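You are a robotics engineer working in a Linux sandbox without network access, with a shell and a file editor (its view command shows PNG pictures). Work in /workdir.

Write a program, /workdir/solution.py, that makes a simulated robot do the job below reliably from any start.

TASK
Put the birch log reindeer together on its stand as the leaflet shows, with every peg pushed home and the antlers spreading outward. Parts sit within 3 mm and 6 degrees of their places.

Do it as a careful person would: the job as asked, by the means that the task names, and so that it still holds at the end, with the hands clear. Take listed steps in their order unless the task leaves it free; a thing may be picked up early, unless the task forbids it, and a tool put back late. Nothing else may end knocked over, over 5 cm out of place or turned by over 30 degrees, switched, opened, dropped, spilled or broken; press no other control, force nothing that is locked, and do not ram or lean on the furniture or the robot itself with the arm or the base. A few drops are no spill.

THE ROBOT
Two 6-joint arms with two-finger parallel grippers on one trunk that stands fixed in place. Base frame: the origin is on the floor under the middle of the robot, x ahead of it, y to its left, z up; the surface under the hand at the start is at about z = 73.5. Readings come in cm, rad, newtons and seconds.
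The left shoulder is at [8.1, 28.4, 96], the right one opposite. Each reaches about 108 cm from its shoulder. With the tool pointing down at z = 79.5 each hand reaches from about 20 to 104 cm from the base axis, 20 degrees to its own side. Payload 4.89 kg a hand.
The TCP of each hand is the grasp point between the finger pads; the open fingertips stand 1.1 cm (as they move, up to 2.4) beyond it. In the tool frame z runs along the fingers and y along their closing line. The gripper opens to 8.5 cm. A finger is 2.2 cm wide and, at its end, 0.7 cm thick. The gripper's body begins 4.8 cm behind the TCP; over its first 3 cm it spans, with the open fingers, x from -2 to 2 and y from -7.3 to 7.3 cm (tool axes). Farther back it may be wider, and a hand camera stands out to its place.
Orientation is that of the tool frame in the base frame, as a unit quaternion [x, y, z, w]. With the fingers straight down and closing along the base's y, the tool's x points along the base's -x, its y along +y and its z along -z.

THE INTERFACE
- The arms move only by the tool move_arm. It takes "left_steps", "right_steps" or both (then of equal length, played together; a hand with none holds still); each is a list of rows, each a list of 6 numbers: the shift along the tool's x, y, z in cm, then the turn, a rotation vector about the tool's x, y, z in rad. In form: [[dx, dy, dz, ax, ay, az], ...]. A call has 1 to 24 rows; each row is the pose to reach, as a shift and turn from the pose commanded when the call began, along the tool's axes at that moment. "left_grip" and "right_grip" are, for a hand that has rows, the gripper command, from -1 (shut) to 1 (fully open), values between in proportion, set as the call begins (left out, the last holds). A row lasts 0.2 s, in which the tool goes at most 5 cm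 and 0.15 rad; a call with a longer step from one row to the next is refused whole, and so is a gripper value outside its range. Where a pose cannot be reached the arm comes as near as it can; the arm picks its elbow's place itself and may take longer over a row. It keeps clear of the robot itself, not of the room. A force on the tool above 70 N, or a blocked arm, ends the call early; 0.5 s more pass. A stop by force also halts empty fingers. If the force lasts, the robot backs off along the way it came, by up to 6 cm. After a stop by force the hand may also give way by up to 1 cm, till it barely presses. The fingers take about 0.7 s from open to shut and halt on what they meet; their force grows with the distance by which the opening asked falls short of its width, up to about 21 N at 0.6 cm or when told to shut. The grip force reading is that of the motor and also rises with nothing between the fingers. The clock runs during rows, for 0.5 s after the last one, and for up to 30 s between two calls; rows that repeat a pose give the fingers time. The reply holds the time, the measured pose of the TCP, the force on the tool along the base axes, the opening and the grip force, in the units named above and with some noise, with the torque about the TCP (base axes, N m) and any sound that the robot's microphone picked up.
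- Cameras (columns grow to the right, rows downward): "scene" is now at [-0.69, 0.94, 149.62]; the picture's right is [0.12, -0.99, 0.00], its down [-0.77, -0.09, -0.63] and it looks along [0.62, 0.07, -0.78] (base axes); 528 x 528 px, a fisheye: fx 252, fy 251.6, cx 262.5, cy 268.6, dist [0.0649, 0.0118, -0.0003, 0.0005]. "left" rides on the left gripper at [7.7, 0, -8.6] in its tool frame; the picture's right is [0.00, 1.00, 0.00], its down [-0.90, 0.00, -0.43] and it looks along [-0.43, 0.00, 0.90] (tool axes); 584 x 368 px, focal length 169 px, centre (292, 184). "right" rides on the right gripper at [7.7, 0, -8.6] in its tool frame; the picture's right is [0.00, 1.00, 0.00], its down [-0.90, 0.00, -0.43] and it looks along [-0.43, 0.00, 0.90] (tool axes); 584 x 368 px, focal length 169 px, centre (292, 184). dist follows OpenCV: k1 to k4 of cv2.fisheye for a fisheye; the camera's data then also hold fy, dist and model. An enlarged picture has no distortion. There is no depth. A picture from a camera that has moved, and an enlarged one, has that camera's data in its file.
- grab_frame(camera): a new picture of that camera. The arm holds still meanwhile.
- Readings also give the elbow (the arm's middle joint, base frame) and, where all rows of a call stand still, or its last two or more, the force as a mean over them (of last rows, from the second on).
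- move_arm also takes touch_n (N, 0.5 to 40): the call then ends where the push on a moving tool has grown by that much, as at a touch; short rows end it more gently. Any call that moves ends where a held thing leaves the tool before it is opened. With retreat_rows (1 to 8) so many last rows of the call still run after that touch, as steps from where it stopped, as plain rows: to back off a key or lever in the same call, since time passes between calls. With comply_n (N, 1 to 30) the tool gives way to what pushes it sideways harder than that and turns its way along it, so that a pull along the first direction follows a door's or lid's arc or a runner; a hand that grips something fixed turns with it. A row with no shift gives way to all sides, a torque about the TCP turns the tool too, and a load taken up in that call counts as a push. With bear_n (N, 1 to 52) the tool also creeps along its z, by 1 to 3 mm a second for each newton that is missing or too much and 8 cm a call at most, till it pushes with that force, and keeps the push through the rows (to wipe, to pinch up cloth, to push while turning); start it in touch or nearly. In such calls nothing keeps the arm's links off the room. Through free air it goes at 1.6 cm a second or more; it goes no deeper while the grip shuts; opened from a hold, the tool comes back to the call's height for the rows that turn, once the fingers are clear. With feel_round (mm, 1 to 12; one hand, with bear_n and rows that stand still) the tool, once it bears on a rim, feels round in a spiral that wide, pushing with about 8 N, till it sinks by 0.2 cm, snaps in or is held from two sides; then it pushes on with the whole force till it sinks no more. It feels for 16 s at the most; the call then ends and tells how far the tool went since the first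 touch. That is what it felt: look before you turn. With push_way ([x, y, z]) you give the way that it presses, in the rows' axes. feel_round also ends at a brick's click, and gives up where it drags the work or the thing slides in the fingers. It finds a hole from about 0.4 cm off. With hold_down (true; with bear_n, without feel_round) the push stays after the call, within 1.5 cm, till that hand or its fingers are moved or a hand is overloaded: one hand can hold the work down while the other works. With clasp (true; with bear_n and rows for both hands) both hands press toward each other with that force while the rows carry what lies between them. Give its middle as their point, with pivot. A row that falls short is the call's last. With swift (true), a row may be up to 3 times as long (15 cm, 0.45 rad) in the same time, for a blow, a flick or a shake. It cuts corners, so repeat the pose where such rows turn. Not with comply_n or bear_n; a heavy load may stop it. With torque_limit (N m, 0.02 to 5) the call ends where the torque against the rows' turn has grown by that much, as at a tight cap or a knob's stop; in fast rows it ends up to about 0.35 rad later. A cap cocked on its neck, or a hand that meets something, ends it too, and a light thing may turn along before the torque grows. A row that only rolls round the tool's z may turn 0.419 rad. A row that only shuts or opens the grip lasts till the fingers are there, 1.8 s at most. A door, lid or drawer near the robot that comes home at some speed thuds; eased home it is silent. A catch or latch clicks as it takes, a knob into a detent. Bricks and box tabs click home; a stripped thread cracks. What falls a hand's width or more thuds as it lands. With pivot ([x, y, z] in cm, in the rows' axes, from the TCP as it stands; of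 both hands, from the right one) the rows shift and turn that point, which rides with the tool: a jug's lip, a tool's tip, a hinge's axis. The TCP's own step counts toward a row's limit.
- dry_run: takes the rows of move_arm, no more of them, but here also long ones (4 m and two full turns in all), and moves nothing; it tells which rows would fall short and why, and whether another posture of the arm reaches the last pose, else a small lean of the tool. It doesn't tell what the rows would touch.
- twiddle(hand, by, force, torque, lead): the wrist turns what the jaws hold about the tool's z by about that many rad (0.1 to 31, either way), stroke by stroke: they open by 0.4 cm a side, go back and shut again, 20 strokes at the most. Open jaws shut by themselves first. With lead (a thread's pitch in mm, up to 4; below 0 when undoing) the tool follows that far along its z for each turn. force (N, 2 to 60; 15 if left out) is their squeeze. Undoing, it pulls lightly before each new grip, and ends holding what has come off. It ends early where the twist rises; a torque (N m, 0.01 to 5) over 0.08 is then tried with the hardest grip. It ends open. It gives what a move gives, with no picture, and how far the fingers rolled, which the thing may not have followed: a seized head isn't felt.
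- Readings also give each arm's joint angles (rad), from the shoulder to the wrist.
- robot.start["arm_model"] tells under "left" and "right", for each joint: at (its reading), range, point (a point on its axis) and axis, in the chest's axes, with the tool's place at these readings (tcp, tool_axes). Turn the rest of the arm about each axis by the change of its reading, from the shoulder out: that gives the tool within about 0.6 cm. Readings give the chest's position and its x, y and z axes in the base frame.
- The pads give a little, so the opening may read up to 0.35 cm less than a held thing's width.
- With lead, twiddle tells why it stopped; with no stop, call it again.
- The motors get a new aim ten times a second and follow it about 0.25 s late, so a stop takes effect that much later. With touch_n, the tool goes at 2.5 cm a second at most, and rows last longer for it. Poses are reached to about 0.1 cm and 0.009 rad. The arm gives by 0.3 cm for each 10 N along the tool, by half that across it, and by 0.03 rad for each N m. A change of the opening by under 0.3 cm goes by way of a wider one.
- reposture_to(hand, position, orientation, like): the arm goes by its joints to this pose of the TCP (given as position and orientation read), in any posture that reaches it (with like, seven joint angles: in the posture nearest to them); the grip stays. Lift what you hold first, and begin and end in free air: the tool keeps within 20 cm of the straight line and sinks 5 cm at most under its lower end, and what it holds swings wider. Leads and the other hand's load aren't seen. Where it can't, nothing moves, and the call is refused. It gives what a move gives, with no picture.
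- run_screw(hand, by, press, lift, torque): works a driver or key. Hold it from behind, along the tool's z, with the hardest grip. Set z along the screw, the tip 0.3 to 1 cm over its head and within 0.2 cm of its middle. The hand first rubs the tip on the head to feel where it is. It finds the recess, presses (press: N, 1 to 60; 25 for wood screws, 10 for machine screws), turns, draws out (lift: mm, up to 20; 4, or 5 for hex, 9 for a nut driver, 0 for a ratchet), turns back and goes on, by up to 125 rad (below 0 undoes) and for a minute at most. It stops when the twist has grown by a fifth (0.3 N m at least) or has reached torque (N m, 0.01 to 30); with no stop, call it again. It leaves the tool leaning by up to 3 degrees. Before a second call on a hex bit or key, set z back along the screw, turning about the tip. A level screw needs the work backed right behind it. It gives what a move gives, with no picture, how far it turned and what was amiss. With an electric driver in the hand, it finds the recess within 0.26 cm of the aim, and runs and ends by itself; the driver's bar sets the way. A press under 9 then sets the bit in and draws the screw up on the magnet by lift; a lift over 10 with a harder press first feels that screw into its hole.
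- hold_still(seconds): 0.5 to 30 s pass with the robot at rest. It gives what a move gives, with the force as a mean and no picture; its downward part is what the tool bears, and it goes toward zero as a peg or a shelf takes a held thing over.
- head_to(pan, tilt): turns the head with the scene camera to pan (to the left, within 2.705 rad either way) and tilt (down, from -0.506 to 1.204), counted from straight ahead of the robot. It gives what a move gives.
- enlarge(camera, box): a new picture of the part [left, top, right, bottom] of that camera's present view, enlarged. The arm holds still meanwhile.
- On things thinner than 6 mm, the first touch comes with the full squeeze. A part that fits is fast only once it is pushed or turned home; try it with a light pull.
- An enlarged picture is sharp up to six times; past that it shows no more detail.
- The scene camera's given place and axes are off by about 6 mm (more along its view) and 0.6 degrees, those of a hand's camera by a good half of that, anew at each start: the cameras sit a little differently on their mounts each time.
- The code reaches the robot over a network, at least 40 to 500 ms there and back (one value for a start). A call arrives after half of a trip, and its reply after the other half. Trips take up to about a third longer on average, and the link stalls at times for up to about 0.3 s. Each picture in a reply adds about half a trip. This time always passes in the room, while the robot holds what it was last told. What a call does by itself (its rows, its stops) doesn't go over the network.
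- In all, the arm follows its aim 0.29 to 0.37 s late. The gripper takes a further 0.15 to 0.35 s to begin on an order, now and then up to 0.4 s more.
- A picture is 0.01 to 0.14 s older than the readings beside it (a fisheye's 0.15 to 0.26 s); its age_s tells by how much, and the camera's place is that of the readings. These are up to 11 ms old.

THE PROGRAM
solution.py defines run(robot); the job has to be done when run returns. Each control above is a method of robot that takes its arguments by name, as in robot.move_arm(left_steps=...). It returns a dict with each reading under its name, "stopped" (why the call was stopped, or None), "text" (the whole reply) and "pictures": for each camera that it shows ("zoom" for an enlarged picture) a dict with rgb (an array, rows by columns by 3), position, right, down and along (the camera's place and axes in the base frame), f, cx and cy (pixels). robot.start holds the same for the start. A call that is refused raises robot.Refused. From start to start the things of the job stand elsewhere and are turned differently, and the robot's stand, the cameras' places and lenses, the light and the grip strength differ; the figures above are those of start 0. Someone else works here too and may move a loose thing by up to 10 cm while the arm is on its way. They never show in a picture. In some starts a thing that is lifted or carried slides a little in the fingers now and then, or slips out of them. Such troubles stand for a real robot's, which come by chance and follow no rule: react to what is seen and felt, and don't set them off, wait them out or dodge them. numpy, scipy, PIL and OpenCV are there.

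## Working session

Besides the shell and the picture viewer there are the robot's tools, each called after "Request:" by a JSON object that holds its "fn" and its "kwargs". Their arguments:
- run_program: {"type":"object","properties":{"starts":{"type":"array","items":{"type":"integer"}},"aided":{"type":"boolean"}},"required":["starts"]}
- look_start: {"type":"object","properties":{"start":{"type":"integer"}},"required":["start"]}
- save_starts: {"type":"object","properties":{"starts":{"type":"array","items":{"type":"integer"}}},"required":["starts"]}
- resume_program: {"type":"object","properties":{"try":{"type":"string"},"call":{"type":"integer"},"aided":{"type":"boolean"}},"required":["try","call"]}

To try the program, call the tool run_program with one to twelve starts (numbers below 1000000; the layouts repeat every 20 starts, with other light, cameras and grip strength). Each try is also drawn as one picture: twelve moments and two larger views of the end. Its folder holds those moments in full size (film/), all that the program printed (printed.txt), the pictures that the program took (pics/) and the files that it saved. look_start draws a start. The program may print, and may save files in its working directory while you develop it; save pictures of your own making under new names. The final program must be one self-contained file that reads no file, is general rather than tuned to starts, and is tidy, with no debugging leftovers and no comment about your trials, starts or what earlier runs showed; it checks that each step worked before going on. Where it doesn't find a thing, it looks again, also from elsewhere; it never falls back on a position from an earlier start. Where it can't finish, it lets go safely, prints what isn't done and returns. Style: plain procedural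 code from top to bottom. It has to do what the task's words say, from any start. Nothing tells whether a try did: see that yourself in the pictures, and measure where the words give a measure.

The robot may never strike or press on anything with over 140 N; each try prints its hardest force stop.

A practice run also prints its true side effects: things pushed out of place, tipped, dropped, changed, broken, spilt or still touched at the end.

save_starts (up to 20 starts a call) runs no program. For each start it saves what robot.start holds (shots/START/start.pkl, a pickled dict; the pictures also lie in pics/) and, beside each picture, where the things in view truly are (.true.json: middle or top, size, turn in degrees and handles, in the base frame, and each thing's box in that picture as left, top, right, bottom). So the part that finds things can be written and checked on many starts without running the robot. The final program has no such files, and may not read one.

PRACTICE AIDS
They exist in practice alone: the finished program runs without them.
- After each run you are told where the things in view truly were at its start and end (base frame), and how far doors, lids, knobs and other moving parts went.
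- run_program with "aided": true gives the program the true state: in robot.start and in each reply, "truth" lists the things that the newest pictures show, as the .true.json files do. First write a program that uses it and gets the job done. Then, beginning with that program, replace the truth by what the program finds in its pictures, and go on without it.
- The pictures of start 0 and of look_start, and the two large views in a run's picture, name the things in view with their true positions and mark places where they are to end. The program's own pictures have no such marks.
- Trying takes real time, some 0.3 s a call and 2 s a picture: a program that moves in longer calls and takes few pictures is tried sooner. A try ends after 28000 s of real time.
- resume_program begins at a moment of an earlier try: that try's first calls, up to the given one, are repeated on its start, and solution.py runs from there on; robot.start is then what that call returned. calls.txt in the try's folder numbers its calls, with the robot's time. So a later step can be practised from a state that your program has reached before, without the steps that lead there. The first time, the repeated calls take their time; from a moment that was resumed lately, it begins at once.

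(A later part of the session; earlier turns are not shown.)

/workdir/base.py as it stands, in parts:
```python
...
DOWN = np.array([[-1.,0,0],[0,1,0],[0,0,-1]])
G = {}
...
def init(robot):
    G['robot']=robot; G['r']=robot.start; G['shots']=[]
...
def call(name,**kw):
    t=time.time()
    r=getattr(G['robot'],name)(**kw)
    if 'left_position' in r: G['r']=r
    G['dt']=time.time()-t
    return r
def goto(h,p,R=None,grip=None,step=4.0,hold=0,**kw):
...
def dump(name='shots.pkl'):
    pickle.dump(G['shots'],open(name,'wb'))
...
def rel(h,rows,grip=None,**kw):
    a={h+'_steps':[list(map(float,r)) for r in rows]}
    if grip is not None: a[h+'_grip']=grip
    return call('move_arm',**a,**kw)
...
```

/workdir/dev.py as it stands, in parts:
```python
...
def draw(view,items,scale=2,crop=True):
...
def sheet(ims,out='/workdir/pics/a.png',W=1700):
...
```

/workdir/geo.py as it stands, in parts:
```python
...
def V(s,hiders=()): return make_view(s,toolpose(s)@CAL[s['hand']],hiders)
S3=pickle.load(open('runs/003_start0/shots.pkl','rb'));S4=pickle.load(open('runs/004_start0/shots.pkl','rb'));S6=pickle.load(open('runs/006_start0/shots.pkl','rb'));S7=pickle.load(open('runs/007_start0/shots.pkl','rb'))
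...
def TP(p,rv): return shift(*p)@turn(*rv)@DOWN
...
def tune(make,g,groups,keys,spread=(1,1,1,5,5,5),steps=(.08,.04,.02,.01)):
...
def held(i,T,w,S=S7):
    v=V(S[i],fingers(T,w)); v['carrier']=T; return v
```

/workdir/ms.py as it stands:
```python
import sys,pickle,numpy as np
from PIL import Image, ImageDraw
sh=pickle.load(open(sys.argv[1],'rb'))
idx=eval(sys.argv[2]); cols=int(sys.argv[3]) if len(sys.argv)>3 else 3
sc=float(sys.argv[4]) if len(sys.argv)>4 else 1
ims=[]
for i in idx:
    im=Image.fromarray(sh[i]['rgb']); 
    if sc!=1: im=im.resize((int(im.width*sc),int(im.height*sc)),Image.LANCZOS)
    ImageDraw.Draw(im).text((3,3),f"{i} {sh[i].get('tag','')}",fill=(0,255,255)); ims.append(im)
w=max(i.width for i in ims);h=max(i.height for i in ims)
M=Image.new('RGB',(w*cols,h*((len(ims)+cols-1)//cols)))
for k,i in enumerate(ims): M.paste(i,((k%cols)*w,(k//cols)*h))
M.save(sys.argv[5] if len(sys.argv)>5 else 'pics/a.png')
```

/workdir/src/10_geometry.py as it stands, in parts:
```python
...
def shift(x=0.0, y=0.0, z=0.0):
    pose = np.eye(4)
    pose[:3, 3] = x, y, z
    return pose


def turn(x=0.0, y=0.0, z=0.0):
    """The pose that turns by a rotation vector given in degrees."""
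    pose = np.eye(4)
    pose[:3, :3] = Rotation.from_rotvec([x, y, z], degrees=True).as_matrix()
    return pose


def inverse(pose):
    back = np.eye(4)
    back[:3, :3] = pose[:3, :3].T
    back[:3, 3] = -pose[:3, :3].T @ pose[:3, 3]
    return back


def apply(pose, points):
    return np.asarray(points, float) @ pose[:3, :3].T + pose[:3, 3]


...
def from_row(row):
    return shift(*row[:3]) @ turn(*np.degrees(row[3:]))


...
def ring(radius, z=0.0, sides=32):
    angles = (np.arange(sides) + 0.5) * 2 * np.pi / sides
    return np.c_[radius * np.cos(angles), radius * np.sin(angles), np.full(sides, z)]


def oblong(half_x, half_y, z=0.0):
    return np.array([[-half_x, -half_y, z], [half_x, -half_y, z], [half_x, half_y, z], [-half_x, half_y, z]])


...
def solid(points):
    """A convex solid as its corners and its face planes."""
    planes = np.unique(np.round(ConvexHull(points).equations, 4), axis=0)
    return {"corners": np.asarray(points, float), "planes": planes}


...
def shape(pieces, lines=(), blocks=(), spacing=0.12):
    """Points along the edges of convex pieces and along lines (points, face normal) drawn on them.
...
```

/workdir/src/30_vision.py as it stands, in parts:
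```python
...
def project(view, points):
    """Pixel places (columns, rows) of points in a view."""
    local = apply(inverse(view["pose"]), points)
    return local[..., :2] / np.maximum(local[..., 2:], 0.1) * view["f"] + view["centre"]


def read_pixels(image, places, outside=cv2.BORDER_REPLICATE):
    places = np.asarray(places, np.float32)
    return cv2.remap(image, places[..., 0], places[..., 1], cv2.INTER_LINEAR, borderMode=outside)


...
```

View /workdir/pics/a.png

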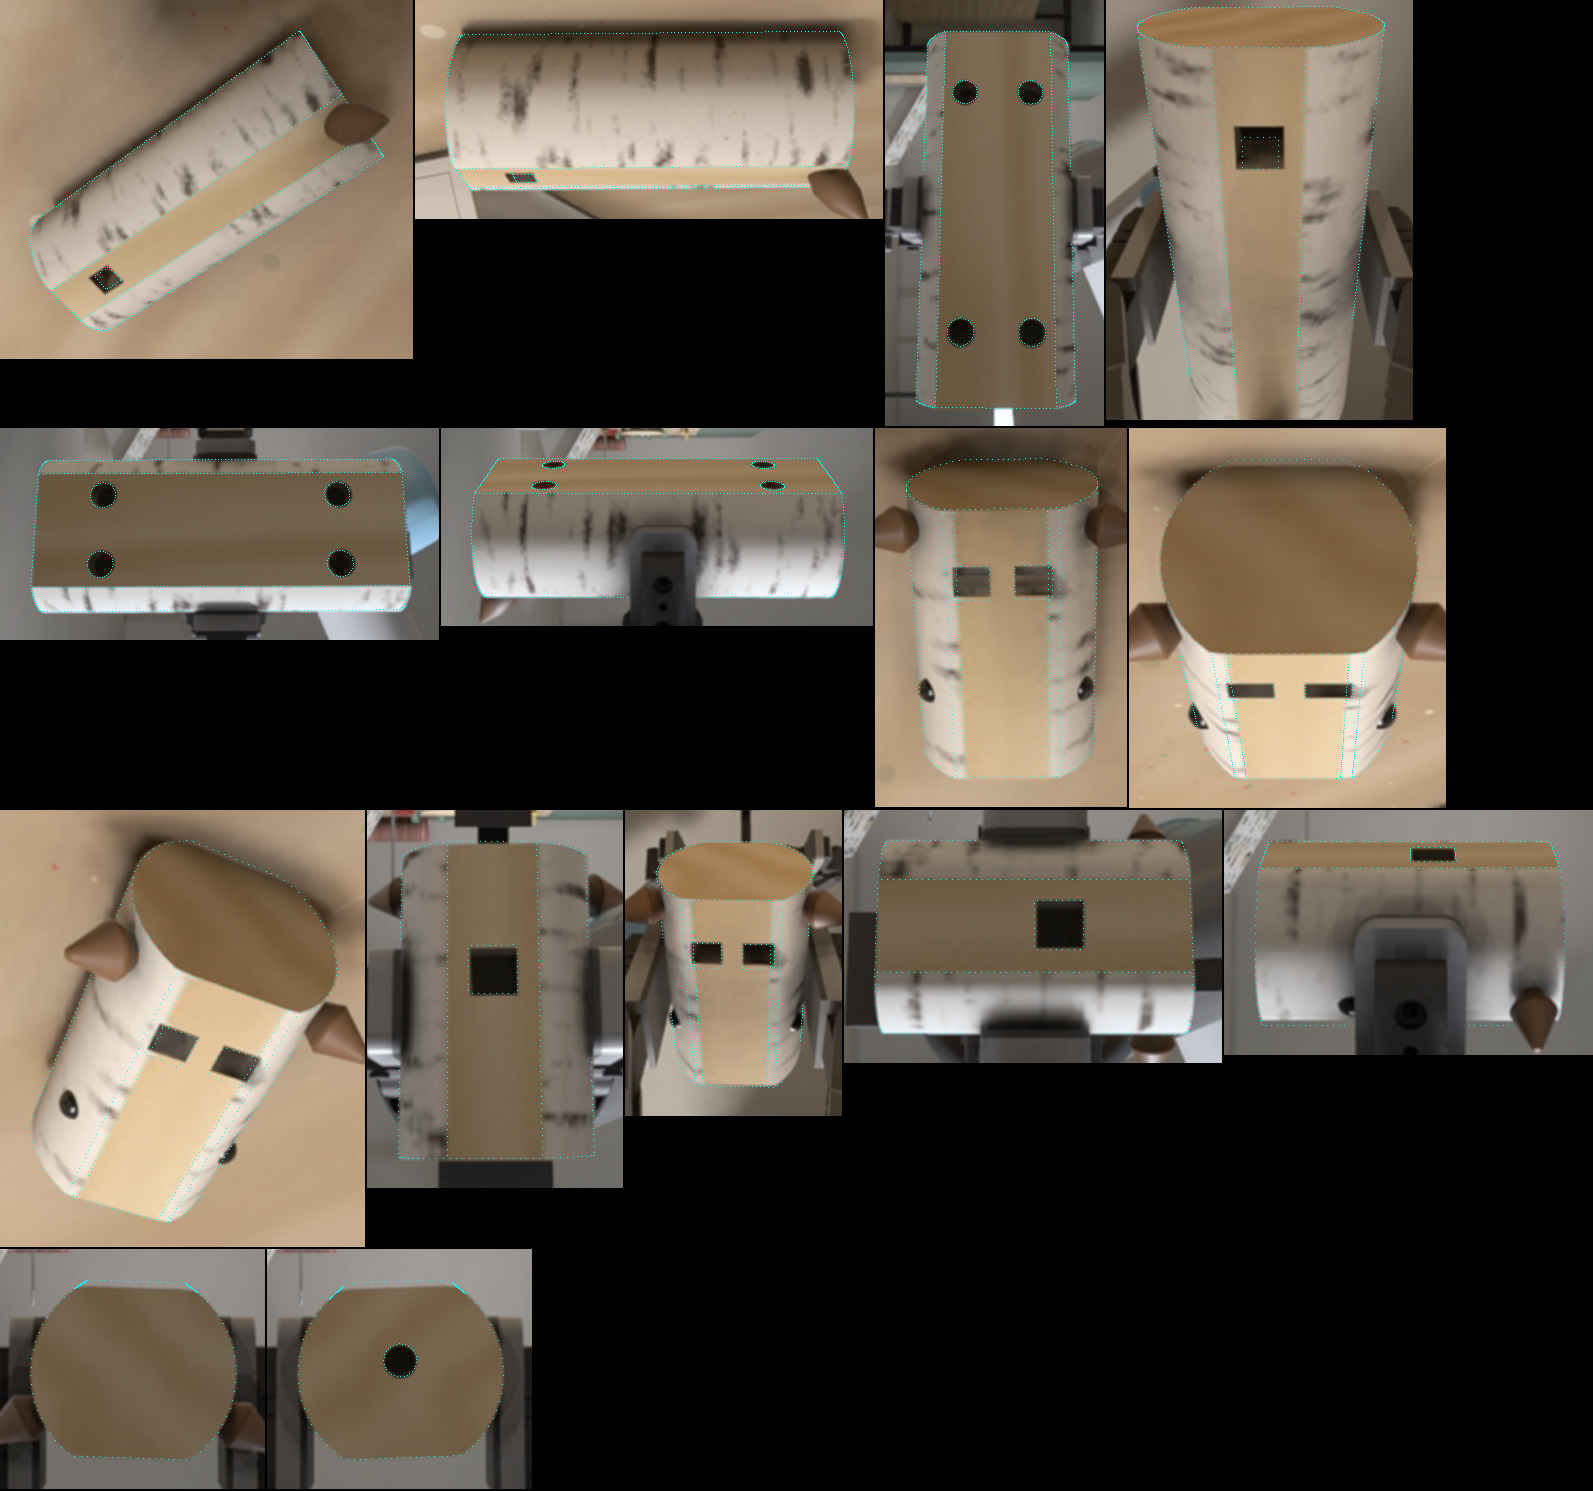

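```bash
cd /workdir && cat >> geo.py <<'EOF'
def rect(v,T,xr,yr,ppc=60):
    xs=np.arange(xr[0],xr[1],1/ppc); ys=np.arange(yr[1],yr[0],-1/ppc)
    P=np.stack(np.broadcast_arrays(xs[None],ys[:,None],0),-1)
    im=read_pixels(v['image'],project(v,apply(v['carrier']@T,P)),cv2.BORDER_CONSTANT)
    im=(255*(np.clip(im,0,255)/255)**.55).astype(np.uint8).copy()
    for x in np.arange(np.ceil(xr[0]*2)/2,xr[1],.5):
        for y in np.arange(np.ceil(yr[0]*2)/2,yr[1],.5):
            c=(int(round((x-xr[0])*ppc)),int(round((yr[1]-y)*ppc))); cv2.circle(im,c,2 if x%1==0 and y%1==0 else 1,(0,255,255),-1)
    for x in np.arange(np.ceil(xr[0]),xr[1]): cv2.putText(im,'%d'%x,(int((x-xr[0])*ppc),12),0,.4,(255,255,255))
    for y in np.arange(np.ceil(yr[0]),yr[1]): cv2.putText(im,'%d'%y,(0,int((yr[1]-y)*ppc)),0,.4,(255,255,255))
    return im
EOF
cat > geo2.py <<'EOF'
exec(open('geo.py').read())
ims=[rect(V(S7[5]),from_row(np.array([55.547, 41.593, 74.418, 0, 0,  1.153]))@shift(z=4.39),(-6.5,-3),(-1.2,1.2),100)]
ims+=[rect(V(S4[8]),shift(35.55,-20.8,76)@turn(x=90),(-1.5,5.5),(-1,7),70)]
ims+=[rect(V(S4[8]),shift(35.55,-15.8,76)@turn(x=90),(-5.5,1.5),(-1,7),70)]
ims+=[rect(V(S4[7]),shift(49.55,-7.5,76)@turn(z=90)@turn(x=90),(-2,2),(-2,8),60)]
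T=TP([45,2,99],[0,0,0]); T[:3,3]=[45.09,1.96,99.01]
ims+=[rect(V(S7[23]),shift(45.09,1.96,99.01)@turn(x=90),(-1.5,3.5),(-3,1),80)]
ims+=[rect(V(S7[34]),shift(45.04,-2.06,99.96)@turn(z=44.5+90)@turn(x=90),(-2.5,2.5),(-4,1.5),80)]
ims+=[rect(V(S7[29]),shift(44.97,-2.03,100.07)@turn(z=90)@turn(x=90)@shift(z=.3),(-2,3),(-6.5,0),80)]
sheet(ims)
EOF
python3 geo2.py
```

```text
(no output)
```

View /workdir/pics/a.png

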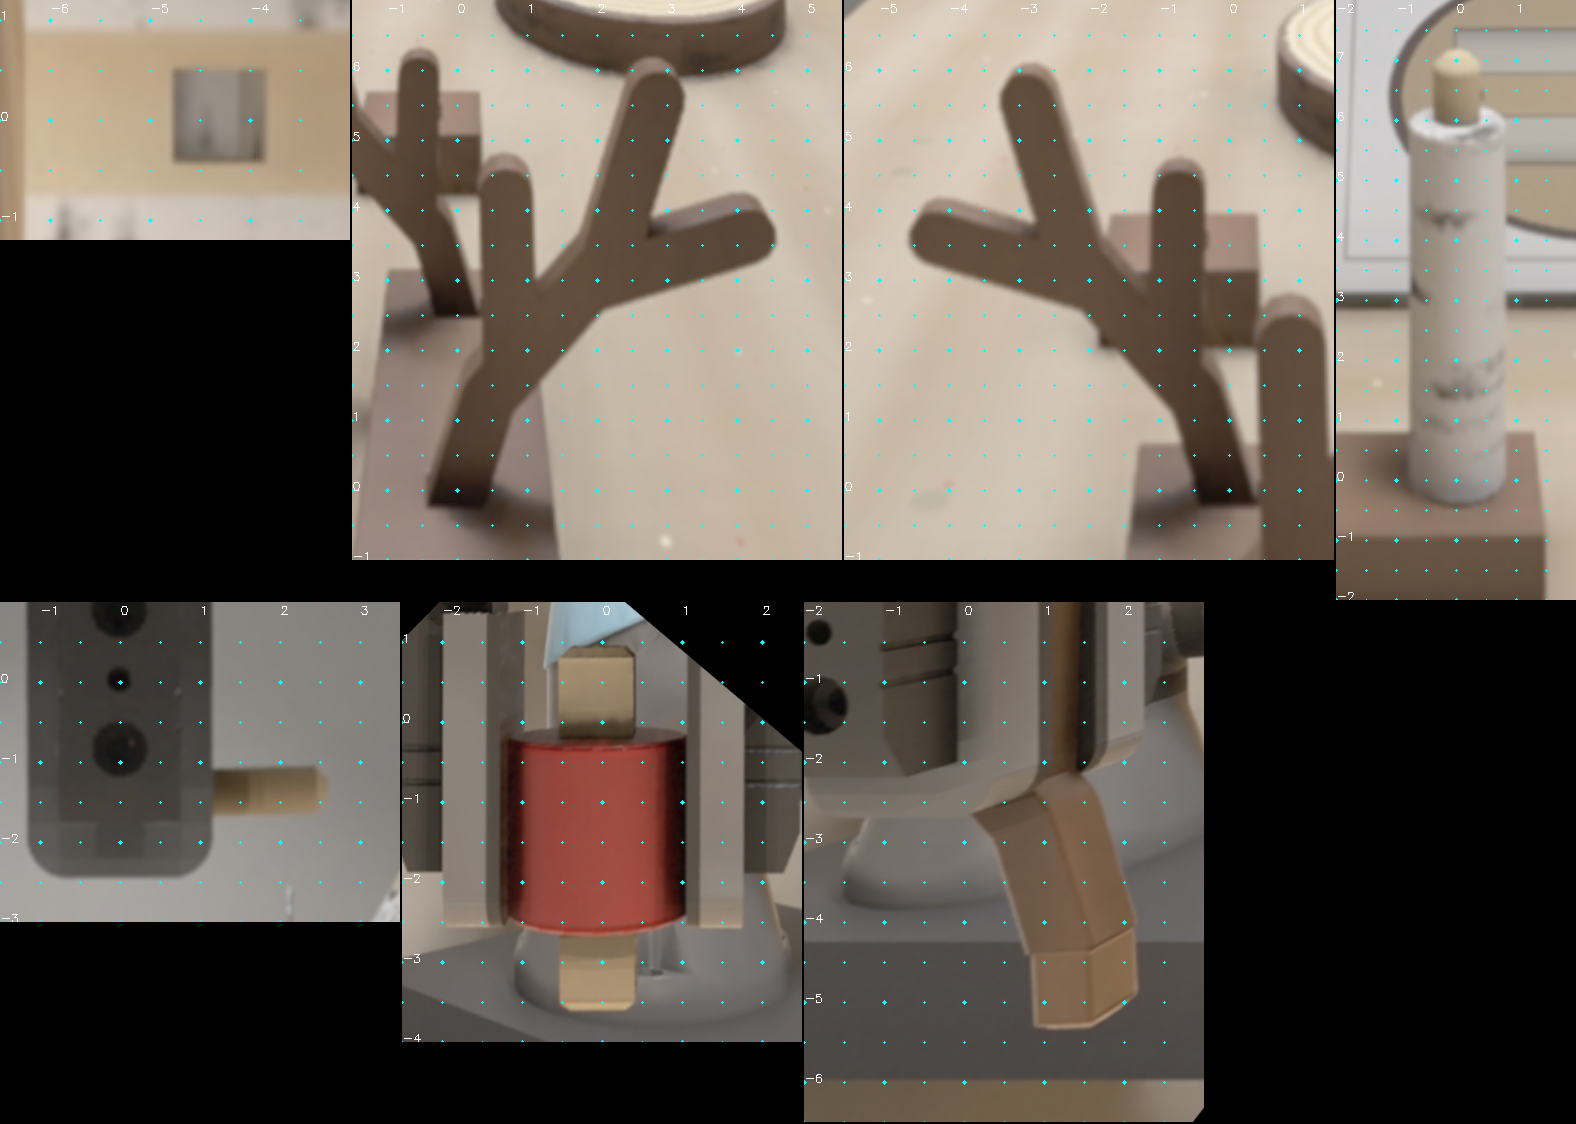

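```bash
cd /workdir && cat > geo3.py <<'EOF'
exec(open('geo.py').read())
def tine(a,b,r=.39,t=.3):
    pts=[np.array(c)+q[:2] for c in(a,b) for q in ring(r,0,12)]
    return np.array([[x,y,z] for x,z in pts for y in(-t,t)])
def antler(g):
    w,l=g['pw'],g['pl']
    peg=np.vstack([oblong(w,g['pt'],0),oblong(w,g['pt'],-l+.08),oblong(w-.08,g['pt']-.08,-l)])
    A=(g['ax'],g['az']);B=(g['bx'],g['bz']);r=g['r']
    stem=np.vstack([oblong(g['sw'],.3,0),tine(A,A,r)])
    return shape([peg,stem,tine(A,B,r),tine((g['c0x'],2.3),(g['cx'],g['cz']),r),tine(B,(g['dx'],g['dz']),r),tine(B,(g['ex'],g['ez']),r)])
g=dict(pw=.35,pt=.3,pl=1.0,sw=.4,r=.39,ax=.4,az=1.75,bx=1.9,bz=3.5,c0x=.62,cx=.5,cz=4.65,dx=2.55,dz=6.15,ex=3.98,ez=4.25)
TA=shift(35.55,-20.5,75.55)@turn(y=3);TB=shift(35.55,-15.5,75.55)@turn(z=180)@turn(y=3)
rack=[solid(box((34.3,36.8),(-21.8,-14.2),(74.4,75.6)))]
H=[TP([34.34,-15.52,80.12],[.34,0,.11]),TP([45.06,-1.98,100],[-.23,0,.11]),TP([45.05,-1.96,99.99],[-.24,-.24,44.67]),TP([44.97,-2.03,100.07],[.13,.13,90]),TP([44.97,-1.9,99.97],[70.21,.12,0])]
groups=[([V(S4[8],rack),V(S3[11],rack),V(S4[9],rack)],TA),([V(S4[8],rack),V(S3[11],rack),V(S7[25],rack)],TB),([held(27+i,H[i+1],.6) for i in range(4)],inverse(H[0])@TB)]
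g=tune(antler,g,groups,['pl','pw','sw','ax','az','bx','bz','c0x','cx','cz','dx','dz','ex','ez','r'],steps=(.06,.025))
for _,T in groups[:2]+[(0,H[0]@groups[2][1])]: print(T[:3,3],T[:3,2],T[:3,0])
ims=[draw(v,[(antler(g),T)],1.3) for vs,T in groups for v in vs]
sheet(ims)
EOF
time python3 geo3.py
```

```text
0.06 0.6217783550288629 {'pw': 0.35, 'pt': 0.3, 'pl': 0.94, 'sw': 0.4, 'r': 0.39, 'ax': 0.4, 'az': 1.75, 'bx': 1.9, 'bz': 3.5, 'c0x': 0.68, 'cx': 0.44, 'cz': 4.65, 'dx': 2.55, 'dz': 6.15, 'ex': 3.98, 'ez': 4.25}
0.025 0.626861216268509 {'pw': 0.35, 'pt': 0.3, 'pl': 0.965, 'sw': 0.4, 'r': 0.39, 'ax': 0.375, 'az': 1.75, 'bx': 1.875, 'bz': 3.5, 'c0x': 0.68, 'cx': 0.465, 'cz': 4.65, 'dx': 2.575, 'dz': 6.15, 'ex': 3.98, 'ez': 4.25}
[ 35.532 -20.493  75.59 ] [0.057 0.005 0.998] [ 0.998 -0.003 -0.057]
[ 35.583 -15.462  75.578] [-0.058 -0.007  0.998] [-0.998 -0.001 -0.058]
[ 35.545 -15.516  75.746] [-0.07  -0.007  0.998] [-0.998  0.007 -0.07 ]
real	1m15.830s
user	0m49.765s
sys	0m0.654s
```

View /workdir/pics/a.png

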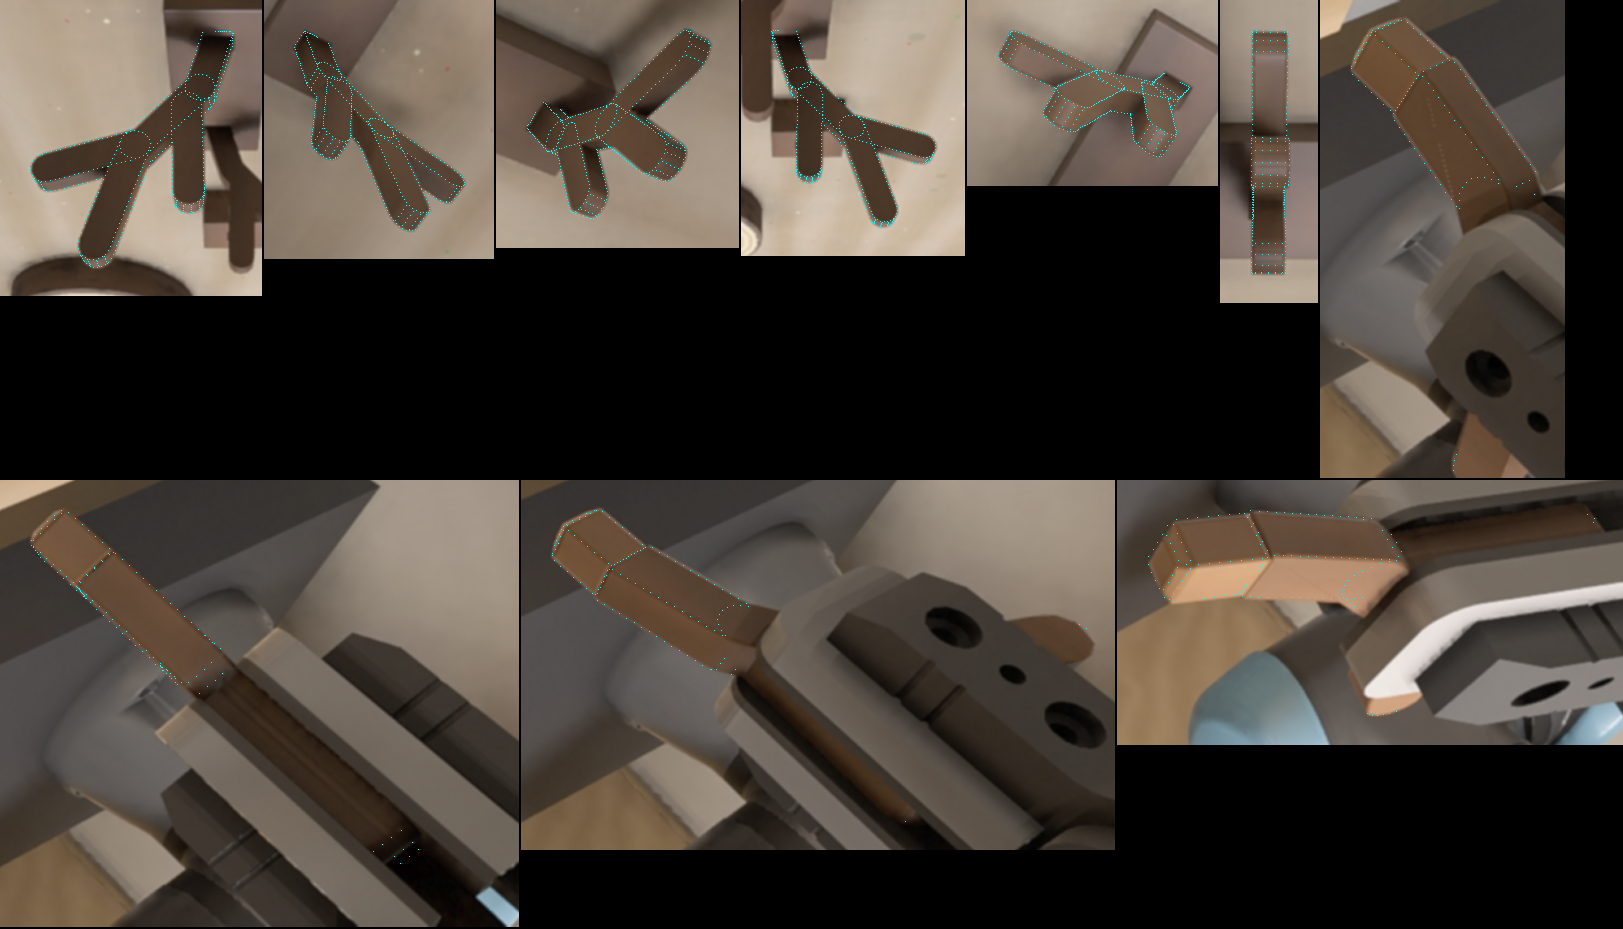

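```bash
cd /workdir && python3 - <<'EOF'
import numpy as np
c=np.array([-0.69,0.94,149.62]);R=np.array([[0.1184,-0.993,0],[-0.7722,-0.0921,-0.6287],[0.6243,0.0744,-0.7776]])
for n,(u,v),y in(('TL',(37,94),31),('TR',(490,124),-11),('BL',(45,394),31),('BR',(448,430),-11)):
    d=np.array([(u-263.8)/933.2,(v-396.4)/933.2,1])@R
    print(n,c+d*(y-c[1])/d[1], c+d*((74.6 if n[0]=='B' else 100.9)-c[2])/d[2])
EOF
cat > exp.py <<'EOF'
def run(robot):
    init(robot)
    rel('left',[[0,0,-3,0,0,0],[0,0,-6,0,0,0]]);
    rel('right',[[0,0,-3,0,0,0],[0,0,-6,0,0,0]]);
    goto('left',[45,52,108],DOWN); goto('right',[45,-54,108],DOWN)
    for pan,box in((0,(154,154,374,374)),(.45,(194,194,334,334)),(-.45,(194,194,334,334))):
        r=call('head_to',pan=pan,tilt=1.03); print(r['t'],r['pictures'].keys()); 
        if pan==0: G['shots'].append(dict(call('grab_frame',camera='scene')['pictures']['scene']))
        G['shots'].append(dict(call('enlarge',camera='scene',box=list(box))['pictures']['zoom']))
    dump()
EOF
cat base.py exp.py > solution.py
```

```text
TL [72.87756506 31.         99.70192584] [ 71.111884    30.27853569 100.9       ]
TR [ 74.54170042 -11.          98.73917977] [ 71.34674052 -10.4929289  100.9       ]
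BL [57.82758098 31.         73.75248131] [57.17387905 30.66419869 74.6       ]
BR [ 58.55777262 -11.          73.13229061] [ 57.42087738 -10.77088541  74.6       ]
```

Request:
{"fn": "run_program", "kwargs": {"starts": [0,1,2,3,4,5,6,7,8,9], "aided": true}}

```text
start 0: the program ran to its end; ended at 12 s after 11 calls; force stops 0; side effects: none; picture: runs/008_start0/film.png
truly, at the start (base frame, cm): birch leg middle [49.6, -7.5, 79.0], turned -90.0 degrees; birch leg middle [49.6, -12.5, 79.0], turned -90.0 degrees; birch leg middle [49.6, -17.5, 79.0], turned -90.0 degrees; birch leg middle [49.6, -22.5, 79.0], turned -90.0 degrees; birch log body middle [55.6, 41.9, 77.4], turned 66.0 degrees; reindeer neck middle [30.6, -27.6, 76.6], turned 95.0 degrees; birch log head middle [46.3, 27.2, 76.0], turned 121.0 degrees; antler middle [33.4, -15.5, 78.3], turned 90.0 degrees; antler middle [37.7, -20.5, 78.3], turned -90.0 degrees; reindeer nose middle [35.5, 41.2, 76.7], turned 90.0 degrees; leaflet middle [67.9, 10.0, 87.7], turned -90.0 degrees; oval log stand middle [42.5, 10.0, 75.4], turned -90.0 degrees; reindeer project board middle [49.3, 10.0, 75.6], turned -90.0 degrees
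truly, at the end (base frame, cm): birch leg middle [49.6, -7.5, 79.0], turned -90.0 degrees; birch leg middle [49.6, -12.5, 79.0], turned -90.0 degrees; birch leg middle [49.6, -17.5, 79.0], turned -90.0 degrees; birch leg middle [49.6, -22.5, 79.0], turned -90.0 degrees; birch log body middle [55.6, 41.9, 77.4], turned 66.0 degrees; reindeer neck middle [30.6, -27.6, 76.6], turned 95.0 degrees; birch log head middle [46.3, 27.2, 76.0], turned 121.0 degrees; antler middle [33.4, -15.5, 78.3], turned 90.0 degrees; antler middle [37.7, -20.5, 78.3], turned -90.0 degrees; reindeer nose middle [35.5, 41.2, 76.7], turned 90.0 degrees
8.6 dict_keys([])
10.3 dict_keys([])
12.1 dict_keys([])

start 1: the program ran to its end; ended at 15 s after 11 calls; force stops 0; side effects: none; picture: runs/008_start1/film.png
truly, at the start (base frame, cm): birch leg middle [49.5, -17.5, 79.0], turned -90.0 degrees; birch leg middle [49.5, -22.5, 79.0], turned -90.0 degrees; birch leg middle [49.5, -27.5, 79.0], turned -90.0 degrees; birch leg middle [49.5, -32.5, 79.0], turned -90.0 degrees; birch log body middle [46.2, 32.3, 77.4], turned -156.0 degrees; reindeer neck middle [28.4, -29.2, 76.6], turned 141.0 degrees; birch log head middle [51.8, 16.6, 76.0], turned -16.0 degrees; antler middle [33.4, -25.5, 78.3], turned 90.0 degrees; antler middle [37.7, -30.5, 78.3], turned -90.0 degrees; leaflet middle [67.9, 0.0, 87.7], turned -90.0 degrees; reindeer project board middle [49.3, 0.0, 75.6], turned -90.0 degrees; oval log stand middle [42.5, 0.0, 75.4], turned -90.0 degrees
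truly, at the end (base frame, cm): birch leg middle [49.5, -17.5, 79.0], turned -90.0 degrees; birch leg middle [49.5, -22.5, 79.0], turned -90.0 degrees; birch leg middle [49.5, -27.5, 79.0], turned -90.0 degrees; birch leg middle [49.5, -32.5, 79.0], turned -90.0 degrees; birch log body middle [46.2, 32.3, 77.4], turned -156.0 degrees; reindeer neck middle [28.4, -29.2, 76.6], turned 141.0 degrees; birch log head middle [51.8, 16.6, 76.0], turned -16.0 degrees; antler middle [33.4, -25.5, 78.3], turned 90.0 degrees; antler middle [37.7, -30.5, 78.3], turned -90.0 degrees
9.2 dict_keys([])
11.7 dict_keys([])
14.0 dict_keys([])

start 2: the program ran to its end; ended at 13 s after 11 calls; force stops 0; side effects: none; picture: runs/008_start2/film.png
truly, at the start (base frame, cm): birch leg middle [54.6, -22.5, 79.0], turned -90.0 degrees; birch leg middle [54.6, -27.5, 79.0], turned -90.0 degrees; birch leg middle [54.6, -32.5, 79.0], turned -90.0 degrees; birch leg middle [54.6, -37.5, 79.0], turned -90.0 degrees; birch log body middle [40.6, 37.0, 77.4], turned 52.0 degrees; reindeer neck middle [44.8, -23.8, 76.6], turned -21.0 degrees; birch log head middle [34.4, -8.9, 76.0], turned -5.0 degrees; antler middle [38.4, -30.5, 78.3], turned 90.0 degrees; antler middle [42.7, -35.5, 78.3], turned -90.0 degrees; reindeer nose middle [40.5, 26.2, 76.7], turned 90.0 degrees; leaflet middle [72.9, -5.0, 87.7], turned -90.0 degrees; reindeer project board middle [54.3, -5.0, 75.6], turned -90.0 degrees; oval log stand middle [47.5, -5.0, 75.4], turned -90.0 degrees
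truly, at the end (base frame, cm): birch leg middle [54.6, -22.5, 79.0], turned -90.0 degrees; birch leg middle [54.6, -27.5, 79.0], turned -90.0 degrees; birch leg middle [54.6, -32.5, 79.0], turned -90.0 degrees; birch leg middle [54.6, -37.5, 79.0], turned -90.0 degrees; birch log body middle [40.6, 37.0, 77.4], turned 52.0 degrees; reindeer neck middle [44.8, -23.8, 76.6], turned -21.0 degrees; birch log head middle [34.4, -8.9, 76.0], turned -5.0 degrees; antler middle [38.4, -30.5, 78.3], turned 90.0 degrees; antler middle [42.7, -35.5, 78.3], turned -90.0 degrees; reindeer nose middle [40.5, 26.2, 76.7], turned 90.0 degrees
8.5 dict_keys([])
10.5 dict_keys([])
12.5 dict_keys([])

start 3: the program ran to its end; ended at 12 s after 11 calls; force stops 0; side effects: none; picture: runs/008_start3/film.png
truly, at the start (base frame, cm): birch leg middle [54.6, -22.5, 79.0], turned -90.0 degrees; birch leg middle [54.6, -27.5, 79.0], turned -90.0 degrees; birch leg middle [54.6, -32.5, 79.0], turned -90.0 degrees; birch leg middle [54.6, -37.5, 79.0], turned -90.0 degrees; birch log body middle [31.9, 29.4, 77.4], turned 106.0 degrees; reindeer neck middle [60.5, -42.8, 76.6], turned -151.0 degrees; birch log head middle [29.7, 15.6, 76.0], turned 153.0 degrees; antler middle [38.4, -30.5, 78.3], turned 90.0 degrees; antler middle [42.7, -35.5, 78.3], turned -90.0 degrees; reindeer nose middle [40.5, 26.2, 76.7], turned 90.0 degrees; leaflet middle [72.9, -5.0, 87.7], turned -90.0 degrees; reindeer project board middle [54.3, -5.0, 75.6], turned -90.0 degrees; oval log stand middle [47.5, -5.0, 75.4], turned -90.0 degrees; big lime striped ribbon spool middle [84.8, -64.0, 76.8], turned -90.0 degrees
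truly, at the end (base frame, cm): birch leg middle [54.6, -22.5, 79.0], turned -90.0 degrees; birch leg middle [54.6, -27.5, 79.0], turned -90.0 degrees; birch leg middle [54.6, -32.5, 79.0], turned -90.0 degrees; birch leg middle [54.6, -37.5, 79.0], turned -90.0 degrees; birch log body middle [31.9, 29.4, 77.4], turned 106.0 degrees; reindeer neck middle [60.5, -42.8, 76.6], turned -151.0 degrees; birch log head middle [29.7, 15.6, 76.0], turned 153.0 degrees; antler middle [38.4, -30.5, 78.3], turned 90.0 degrees; antler middle [42.7, -35.5, 78.3], turned -90.0 degrees; reindeer nose middle [40.5, 26.2, 76.7], turned 90.0 degrees
8.0 dict_keys([])
9.9 dict_keys([])
11.9 dict_keys([])

start 4: the program ran to its end; ended at 12 s after 11 calls; force stops 0; side effects: none; picture: runs/008_start4/film.png
truly, at the start (base frame, cm): birch leg middle [49.5, -12.5, 79.0], turned -90.0 degrees; birch leg middle [49.5, -17.5, 79.0], turned -90.0 degrees; birch leg middle [49.5, -22.5, 79.0], turned -90.0 degrees; birch leg middle [49.5, -27.5, 79.0], turned -90.0 degrees; birch log body middle [46.2, 40.4, 77.4], turned -91.0 degrees; reindeer neck middle [59.0, -29.6, 76.6], turned 179.0 degrees; birch log head middle [27.5, 17.9, 76.0], turned -164.0 degrees; antler middle [33.4, -20.5, 78.3], turned 90.0 degrees; antler middle [37.7, -25.5, 78.3], turned -90.0 degrees; leaflet middle [67.9, 5.0, 87.7], turned -90.0 degrees; reindeer project board middle [49.3, 5.0, 75.6], turned -90.0 degrees; oval log stand middle [42.6, 5.0, 75.4], turned -90.0 degrees
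truly, at the end (base frame, cm): birch leg middle [49.5, -12.5, 79.0], turned -90.0 degrees; birch leg middle [49.5, -17.5, 79.0], turned -90.0 degrees; birch leg middle [49.5, -22.5, 79.0], turned -90.0 degrees; birch leg middle [49.5, -27.5, 79.0], turned -90.0 degrees; birch log body middle [46.2, 40.4, 77.4], turned -91.0 degrees; reindeer neck middle [59.0, -29.6, 76.6], turned 179.0 degrees; birch log head middle [27.5, 17.9, 76.0], turned -164.0 degrees; antler middle [33.4, -20.5, 78.3], turned 90.0 degrees; antler middle [37.7, -25.5, 78.3], turned -90.0 degrees
8.3 dict_keys([])
9.8 dict_keys([])
11.5 dict_keys([])

start 5: the program ran to its end; ended at 15 s after 11 calls; force stops 0; side effects: none; picture: runs/008_start5/film.png
truly, at the start (base frame, cm): birch leg middle [54.5, -12.5, 79.0], turned -90.0 degrees; birch leg middle [54.5, -17.5, 79.0], turned -90.0 degrees; birch leg middle [54.5, -22.5, 79.0], turned -90.0 degrees; birch leg middle [54.5, -27.5, 79.0], turned -90.0 degrees; birch log body middle [52.0, 24.9, 77.4], turned -14.0 degrees; reindeer neck middle [43.9, -8.3, 76.6], turned 91.0 degrees; birch log head middle [35.8, -6.2, 76.0], turned 28.0 degrees; antler middle [38.4, -20.5, 78.3], turned 90.0 degrees; antler middle [42.7, -25.5, 78.3], turned -90.0 degrees; reindeer nose middle [40.6, 36.2, 76.7], turned 90.0 degrees; leaflet middle [72.9, 5.0, 87.7], turned -90.0 degrees; oval log stand middle [47.6, 5.0, 75.4], turned -90.0 degrees; reindeer project board middle [54.3, 5.0, 75.6], turned -90.0 degrees; big lime striped ribbon spool middle [84.8, -54.0, 76.8], turned -90.0 degrees
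truly, at the end (base frame, cm): birch leg middle [54.5, -12.5, 79.0], turned -90.0 degrees; birch leg middle [54.5, -17.5, 79.0], turned -90.0 degrees; birch leg middle [54.5, -22.5, 79.0], turned -90.0 degrees; birch leg middle [54.5, -27.5, 79.0], turned -90.0 degrees; birch log body middle [52.0, 24.9, 77.4], turned -14.0 degrees; reindeer neck middle [43.9, -8.3, 76.6], turned 91.0 degrees; birch log head middle [35.8, -6.2, 76.0], turned 28.0 degrees; antler middle [38.4, -20.5, 78.3], turned 90.0 degrees; antler middle [42.7, -25.5, 78.3], turned -90.0 degrees; reindeer nose middle [40.6, 36.2, 76.7], turned 90.0 degrees
9.3 dict_keys([])
11.9 dict_keys([])
14.3 dict_keys([])

start 6: the program ran to its end; ended at 11 s after 11 calls; force stops 0; side effects: none; picture: runs/008_start6/film.png
truly, at the start (base frame, cm): birch leg middle [49.6, -12.5, 79.0], turned -90.0 degrees; birch leg middle [49.6, -17.5, 79.0], turned -90.0 degrees; birch leg middle [49.6, -22.5, 79.0], turned -90.0 degrees; birch leg middle [49.6, -27.5, 79.0], turned -90.0 degrees; birch log body middle [53.1, 34.6, 77.4], turned 121.0 degrees; reindeer neck middle [31.0, 17.9, 76.6], turned 127.0 degrees; birch log head middle [28.3, -3.9, 76.0], turned 166.0 degrees; antler middle [33.4, -20.5, 78.3], turned 90.0 degrees; antler middle [37.7, -25.5, 78.3], turned -90.0 degrees; leaflet middle [67.9, 5.0, 87.7], turned -90.0 degrees; big lime striped ribbon spool middle [79.8, -54.0, 76.8], turned -90.0 degrees; reindeer project board middle [49.3, 5.0, 75.6], turned -90.0 degrees; oval log stand middle [42.5, 5.0, 75.4], turned -90.0 degrees
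truly, at the end (base frame, cm): birch leg middle [49.6, -12.5, 79.0], turned -90.0 degrees; birch leg middle [49.6, -17.5, 79.0], turned -90.0 degrees; birch leg middle [49.6, -22.5, 79.0], turned -90.0 degrees; birch leg middle [49.6, -27.5, 79.0], turned -90.0 degrees; birch log body middle [53.1, 34.6, 77.4], turned 121.0 degrees; reindeer neck middle [31.0, 17.9, 76.6], turned 127.0 degrees; birch log head middle [28.3, -3.9, 76.0], turned 166.0 degrees; antler middle [33.4, -20.5, 78.3], turned 90.0 degrees; antler middle [37.7, -25.5, 78.3], turned -90.0 degrees
8.0 dict_keys([])
9.6 dict_keys([])
11.3 dict_keys([])

start 7: the program ran to its end; ended at 13 s after 11 calls; force stops 0; side effects: none; picture: runs/008_start7/film.png
truly, at the start (base frame, cm): birch leg middle [49.6, -7.5, 79.0], turned -90.0 degrees; birch leg middle [49.6, -12.5, 79.0], turned -90.0 degrees; birch leg middle [49.6, -17.5, 79.0], turned -90.0 degrees; birch leg middle [49.6, -22.5, 79.0], turned -90.0 degrees; birch log body middle [54.1, 39.4, 77.4], turned 118.0 degrees; reindeer neck middle [51.0, -27.1, 76.6], turned -80.0 degrees; birch log head middle [38.3, 34.0, 76.0], turned 86.0 degrees; antler middle [33.4, -15.5, 78.3], turned 90.0 degrees; antler middle [37.7, -20.5, 78.3], turned -90.0 degrees; leaflet middle [67.9, 10.0, 87.7], turned -90.0 degrees; reindeer project board middle [49.3, 10.0, 75.6], turned -90.0 degrees; oval log stand middle [42.5, 10.0, 75.4], turned -90.0 degrees
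truly, at the end (base frame, cm): birch leg middle [49.6, -7.5, 79.0], turned -90.0 degrees; birch leg middle [49.6, -12.5, 79.0], turned -90.0 degrees; birch leg middle [49.6, -17.5, 79.0], turned -90.0 degrees; birch leg middle [49.6, -22.5, 79.0], turned -90.0 degrees; birch log body middle [54.1, 39.4, 77.4], turned 118.0 degrees; reindeer neck middle [51.0, -27.1, 76.6], turned -80.0 degrees; birch log head middle [38.3, 34.0, 76.0], turned 86.0 degrees; antler middle [33.4, -15.5, 78.3], turned 90.0 degrees; antler middle [37.7, -20.5, 78.3], turned -90.0 degrees
8.8 dict_keys([])
10.8 dict_keys([])
12.8 dict_keys([])

start 8: the program ran to its end; ended at 13 s after 11 calls; force stops 0; side effects: none; picture: runs/008_start8/film.png
truly, at the start (base frame, cm): birch leg middle [49.5, -12.5, 79.0], turned -90.0 degrees; birch leg middle [49.5, -17.5, 79.0], turned -90.0 degrees; birch leg middle [49.5, -22.5, 79.0], turned -90.0 degrees; birch leg middle [49.5, -27.5, 79.0], turned -90.0 degrees; birch log body middle [35.5, 25.0, 77.4], turned -65.0 degrees; reindeer neck middle [27.0, -13.2, 76.6], turned 124.0 degrees; birch log head middle [29.3, 7.2, 76.0], turned -15.0 degrees; antler middle [33.4, -20.5, 78.3], turned 90.0 degrees; antler middle [37.7, -25.5, 78.3], turned -90.0 degrees; leaflet middle [67.9, 5.0, 87.7], turned -90.0 degrees; reindeer project board middle [49.3, 5.0, 75.6], turned -90.0 degrees; oval log stand middle [42.6, 5.0, 75.4], turned -90.0 degrees; big lime striped ribbon spool middle [79.8, -54.0, 76.8], turned -90.0 degrees
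truly, at the end (base frame, cm): birch leg middle [49.5, -12.5, 79.0], turned -90.0 degrees; birch leg middle [49.5, -17.5, 79.0], turned -90.0 degrees; birch leg middle [49.5, -22.5, 79.0], turned -90.0 degrees; birch leg middle [49.5, -27.5, 79.0], turned -90.0 degrees; birch log body middle [35.5, 25.0, 77.4], turned -65.0 degrees; reindeer neck middle [27.0, -13.2, 76.6], turned 124.0 degrees; birch log head middle [29.3, 7.2, 76.0], turned -15.0 degrees; antler middle [33.4, -20.5, 78.3], turned 90.0 degrees; antler middle [37.7, -25.5, 78.3], turned -90.0 degrees
8.8 dict_keys([])
10.9 dict_keys([])
13.0 dict_keys([])

start 9: the program ran to its end; ended at 12 s after 11 calls; force stops 0; side effects: none; picture: runs/008_start9/film.png
truly, at the start (base frame, cm): birch leg middle [49.5, -17.5, 79.0], turned -90.0 degrees; birch leg middle [49.5, -22.5, 79.0], turned -90.0 degrees; birch leg middle [49.5, -27.5, 79.0], turned -90.0 degrees; birch leg middle [49.5, -32.5, 79.0], turned -90.0 degrees; birch log body middle [54.8, 30.6, 77.4], turned -33.0 degrees; reindeer neck middle [45.8, -21.2, 76.6], turned 88.0 degrees; birch log head middle [26.4, -2.5, 76.0], turned 67.0 degrees; antler middle [33.4, -25.5, 78.3], turned 90.0 degrees; antler middle [37.7, -30.5, 78.3], turned -90.0 degrees; leaflet middle [67.9, 0.0, 87.7], turned -90.0 degrees; big lime striped ribbon spool middle [79.8, -59.0, 76.8], turned -90.0 degrees; reindeer project board middle [49.3, 0.0, 75.6], turned -90.0 degrees; oval log stand middle [42.5, 0.0, 75.4], turned -90.0 degrees
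truly, at the end (base frame, cm): birch leg middle [49.5, -17.5, 79.0], turned -90.0 degrees; birch leg middle [49.5, -22.5, 79.0], turned -90.0 degrees; birch leg middle [49.5, -27.5, 79.0], turned -90.0 degrees; birch leg middle [49.5, -32.5, 79.0], turned -90.0 degrees; birch log body middle [54.8, 30.6, 77.4], turned -33.0 degrees; reindeer neck middle [45.8, -21.2, 76.6], turned 88.0 degrees; birch log head middle [26.4, -2.5, 76.0], turned 67.0 degrees; antler middle [33.4, -25.5, 78.3], turned 90.0 degrees; antler middle [37.7, -30.5, 78.3], turned -90.0 degrees
8.6 dict_keys([])
10.3 dict_keys([])
12.1 dict_keys([])
```

```bash
cd /workdir; ls -ld --time-style=full-iso runs/*/shots.pkl | tail -10; python3 ms.py runs/*start3/shots.pkl "range(4)" 4 0.8
```

```text
-rw-r--r-- 1 agent agent  3347113 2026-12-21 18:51:35.557408498 +0000 runs/008_start0/shots.pkl
-rw-r--r-- 1 agent agent  3347113 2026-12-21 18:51:04.811596113 +0000 runs/008_start1/shots.pkl
-rw-r--r-- 1 agent agent  3347113 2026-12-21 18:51:32.317889322 +0000 runs/008_start2/shots.pkl
-rw-r--r-- 1 agent agent  3347113 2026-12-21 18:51:34.474215820 +0000 runs/008_start3/shots.pkl
-rw-r--r-- 1 agent agent  3347113 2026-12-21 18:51:31.259199085 +0000 runs/008_start4/shots.pkl
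-rw-r--r-- 1 agent agent  3347113 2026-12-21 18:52:05.925426404 +0000 runs/008_start5/shots.pkl
-rw-r--r-- 1 agent agent  3347113 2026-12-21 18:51:01.364958430 +0000 runs/008_start6/shots.pkl
-rw-r--r-- 1 agent agent  3347113 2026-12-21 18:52:04.558146122 +0000 runs/008_start7/shots.pkl
-rw-r--r-- 1 agent agent  3347113 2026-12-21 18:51:04.729939860 +0000 runs/008_start8/shots.pkl
-rw-r--r-- 1 agent agent  3347113 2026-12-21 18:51:03.788724057 +0000 runs/008_start9/shots.pkl
```

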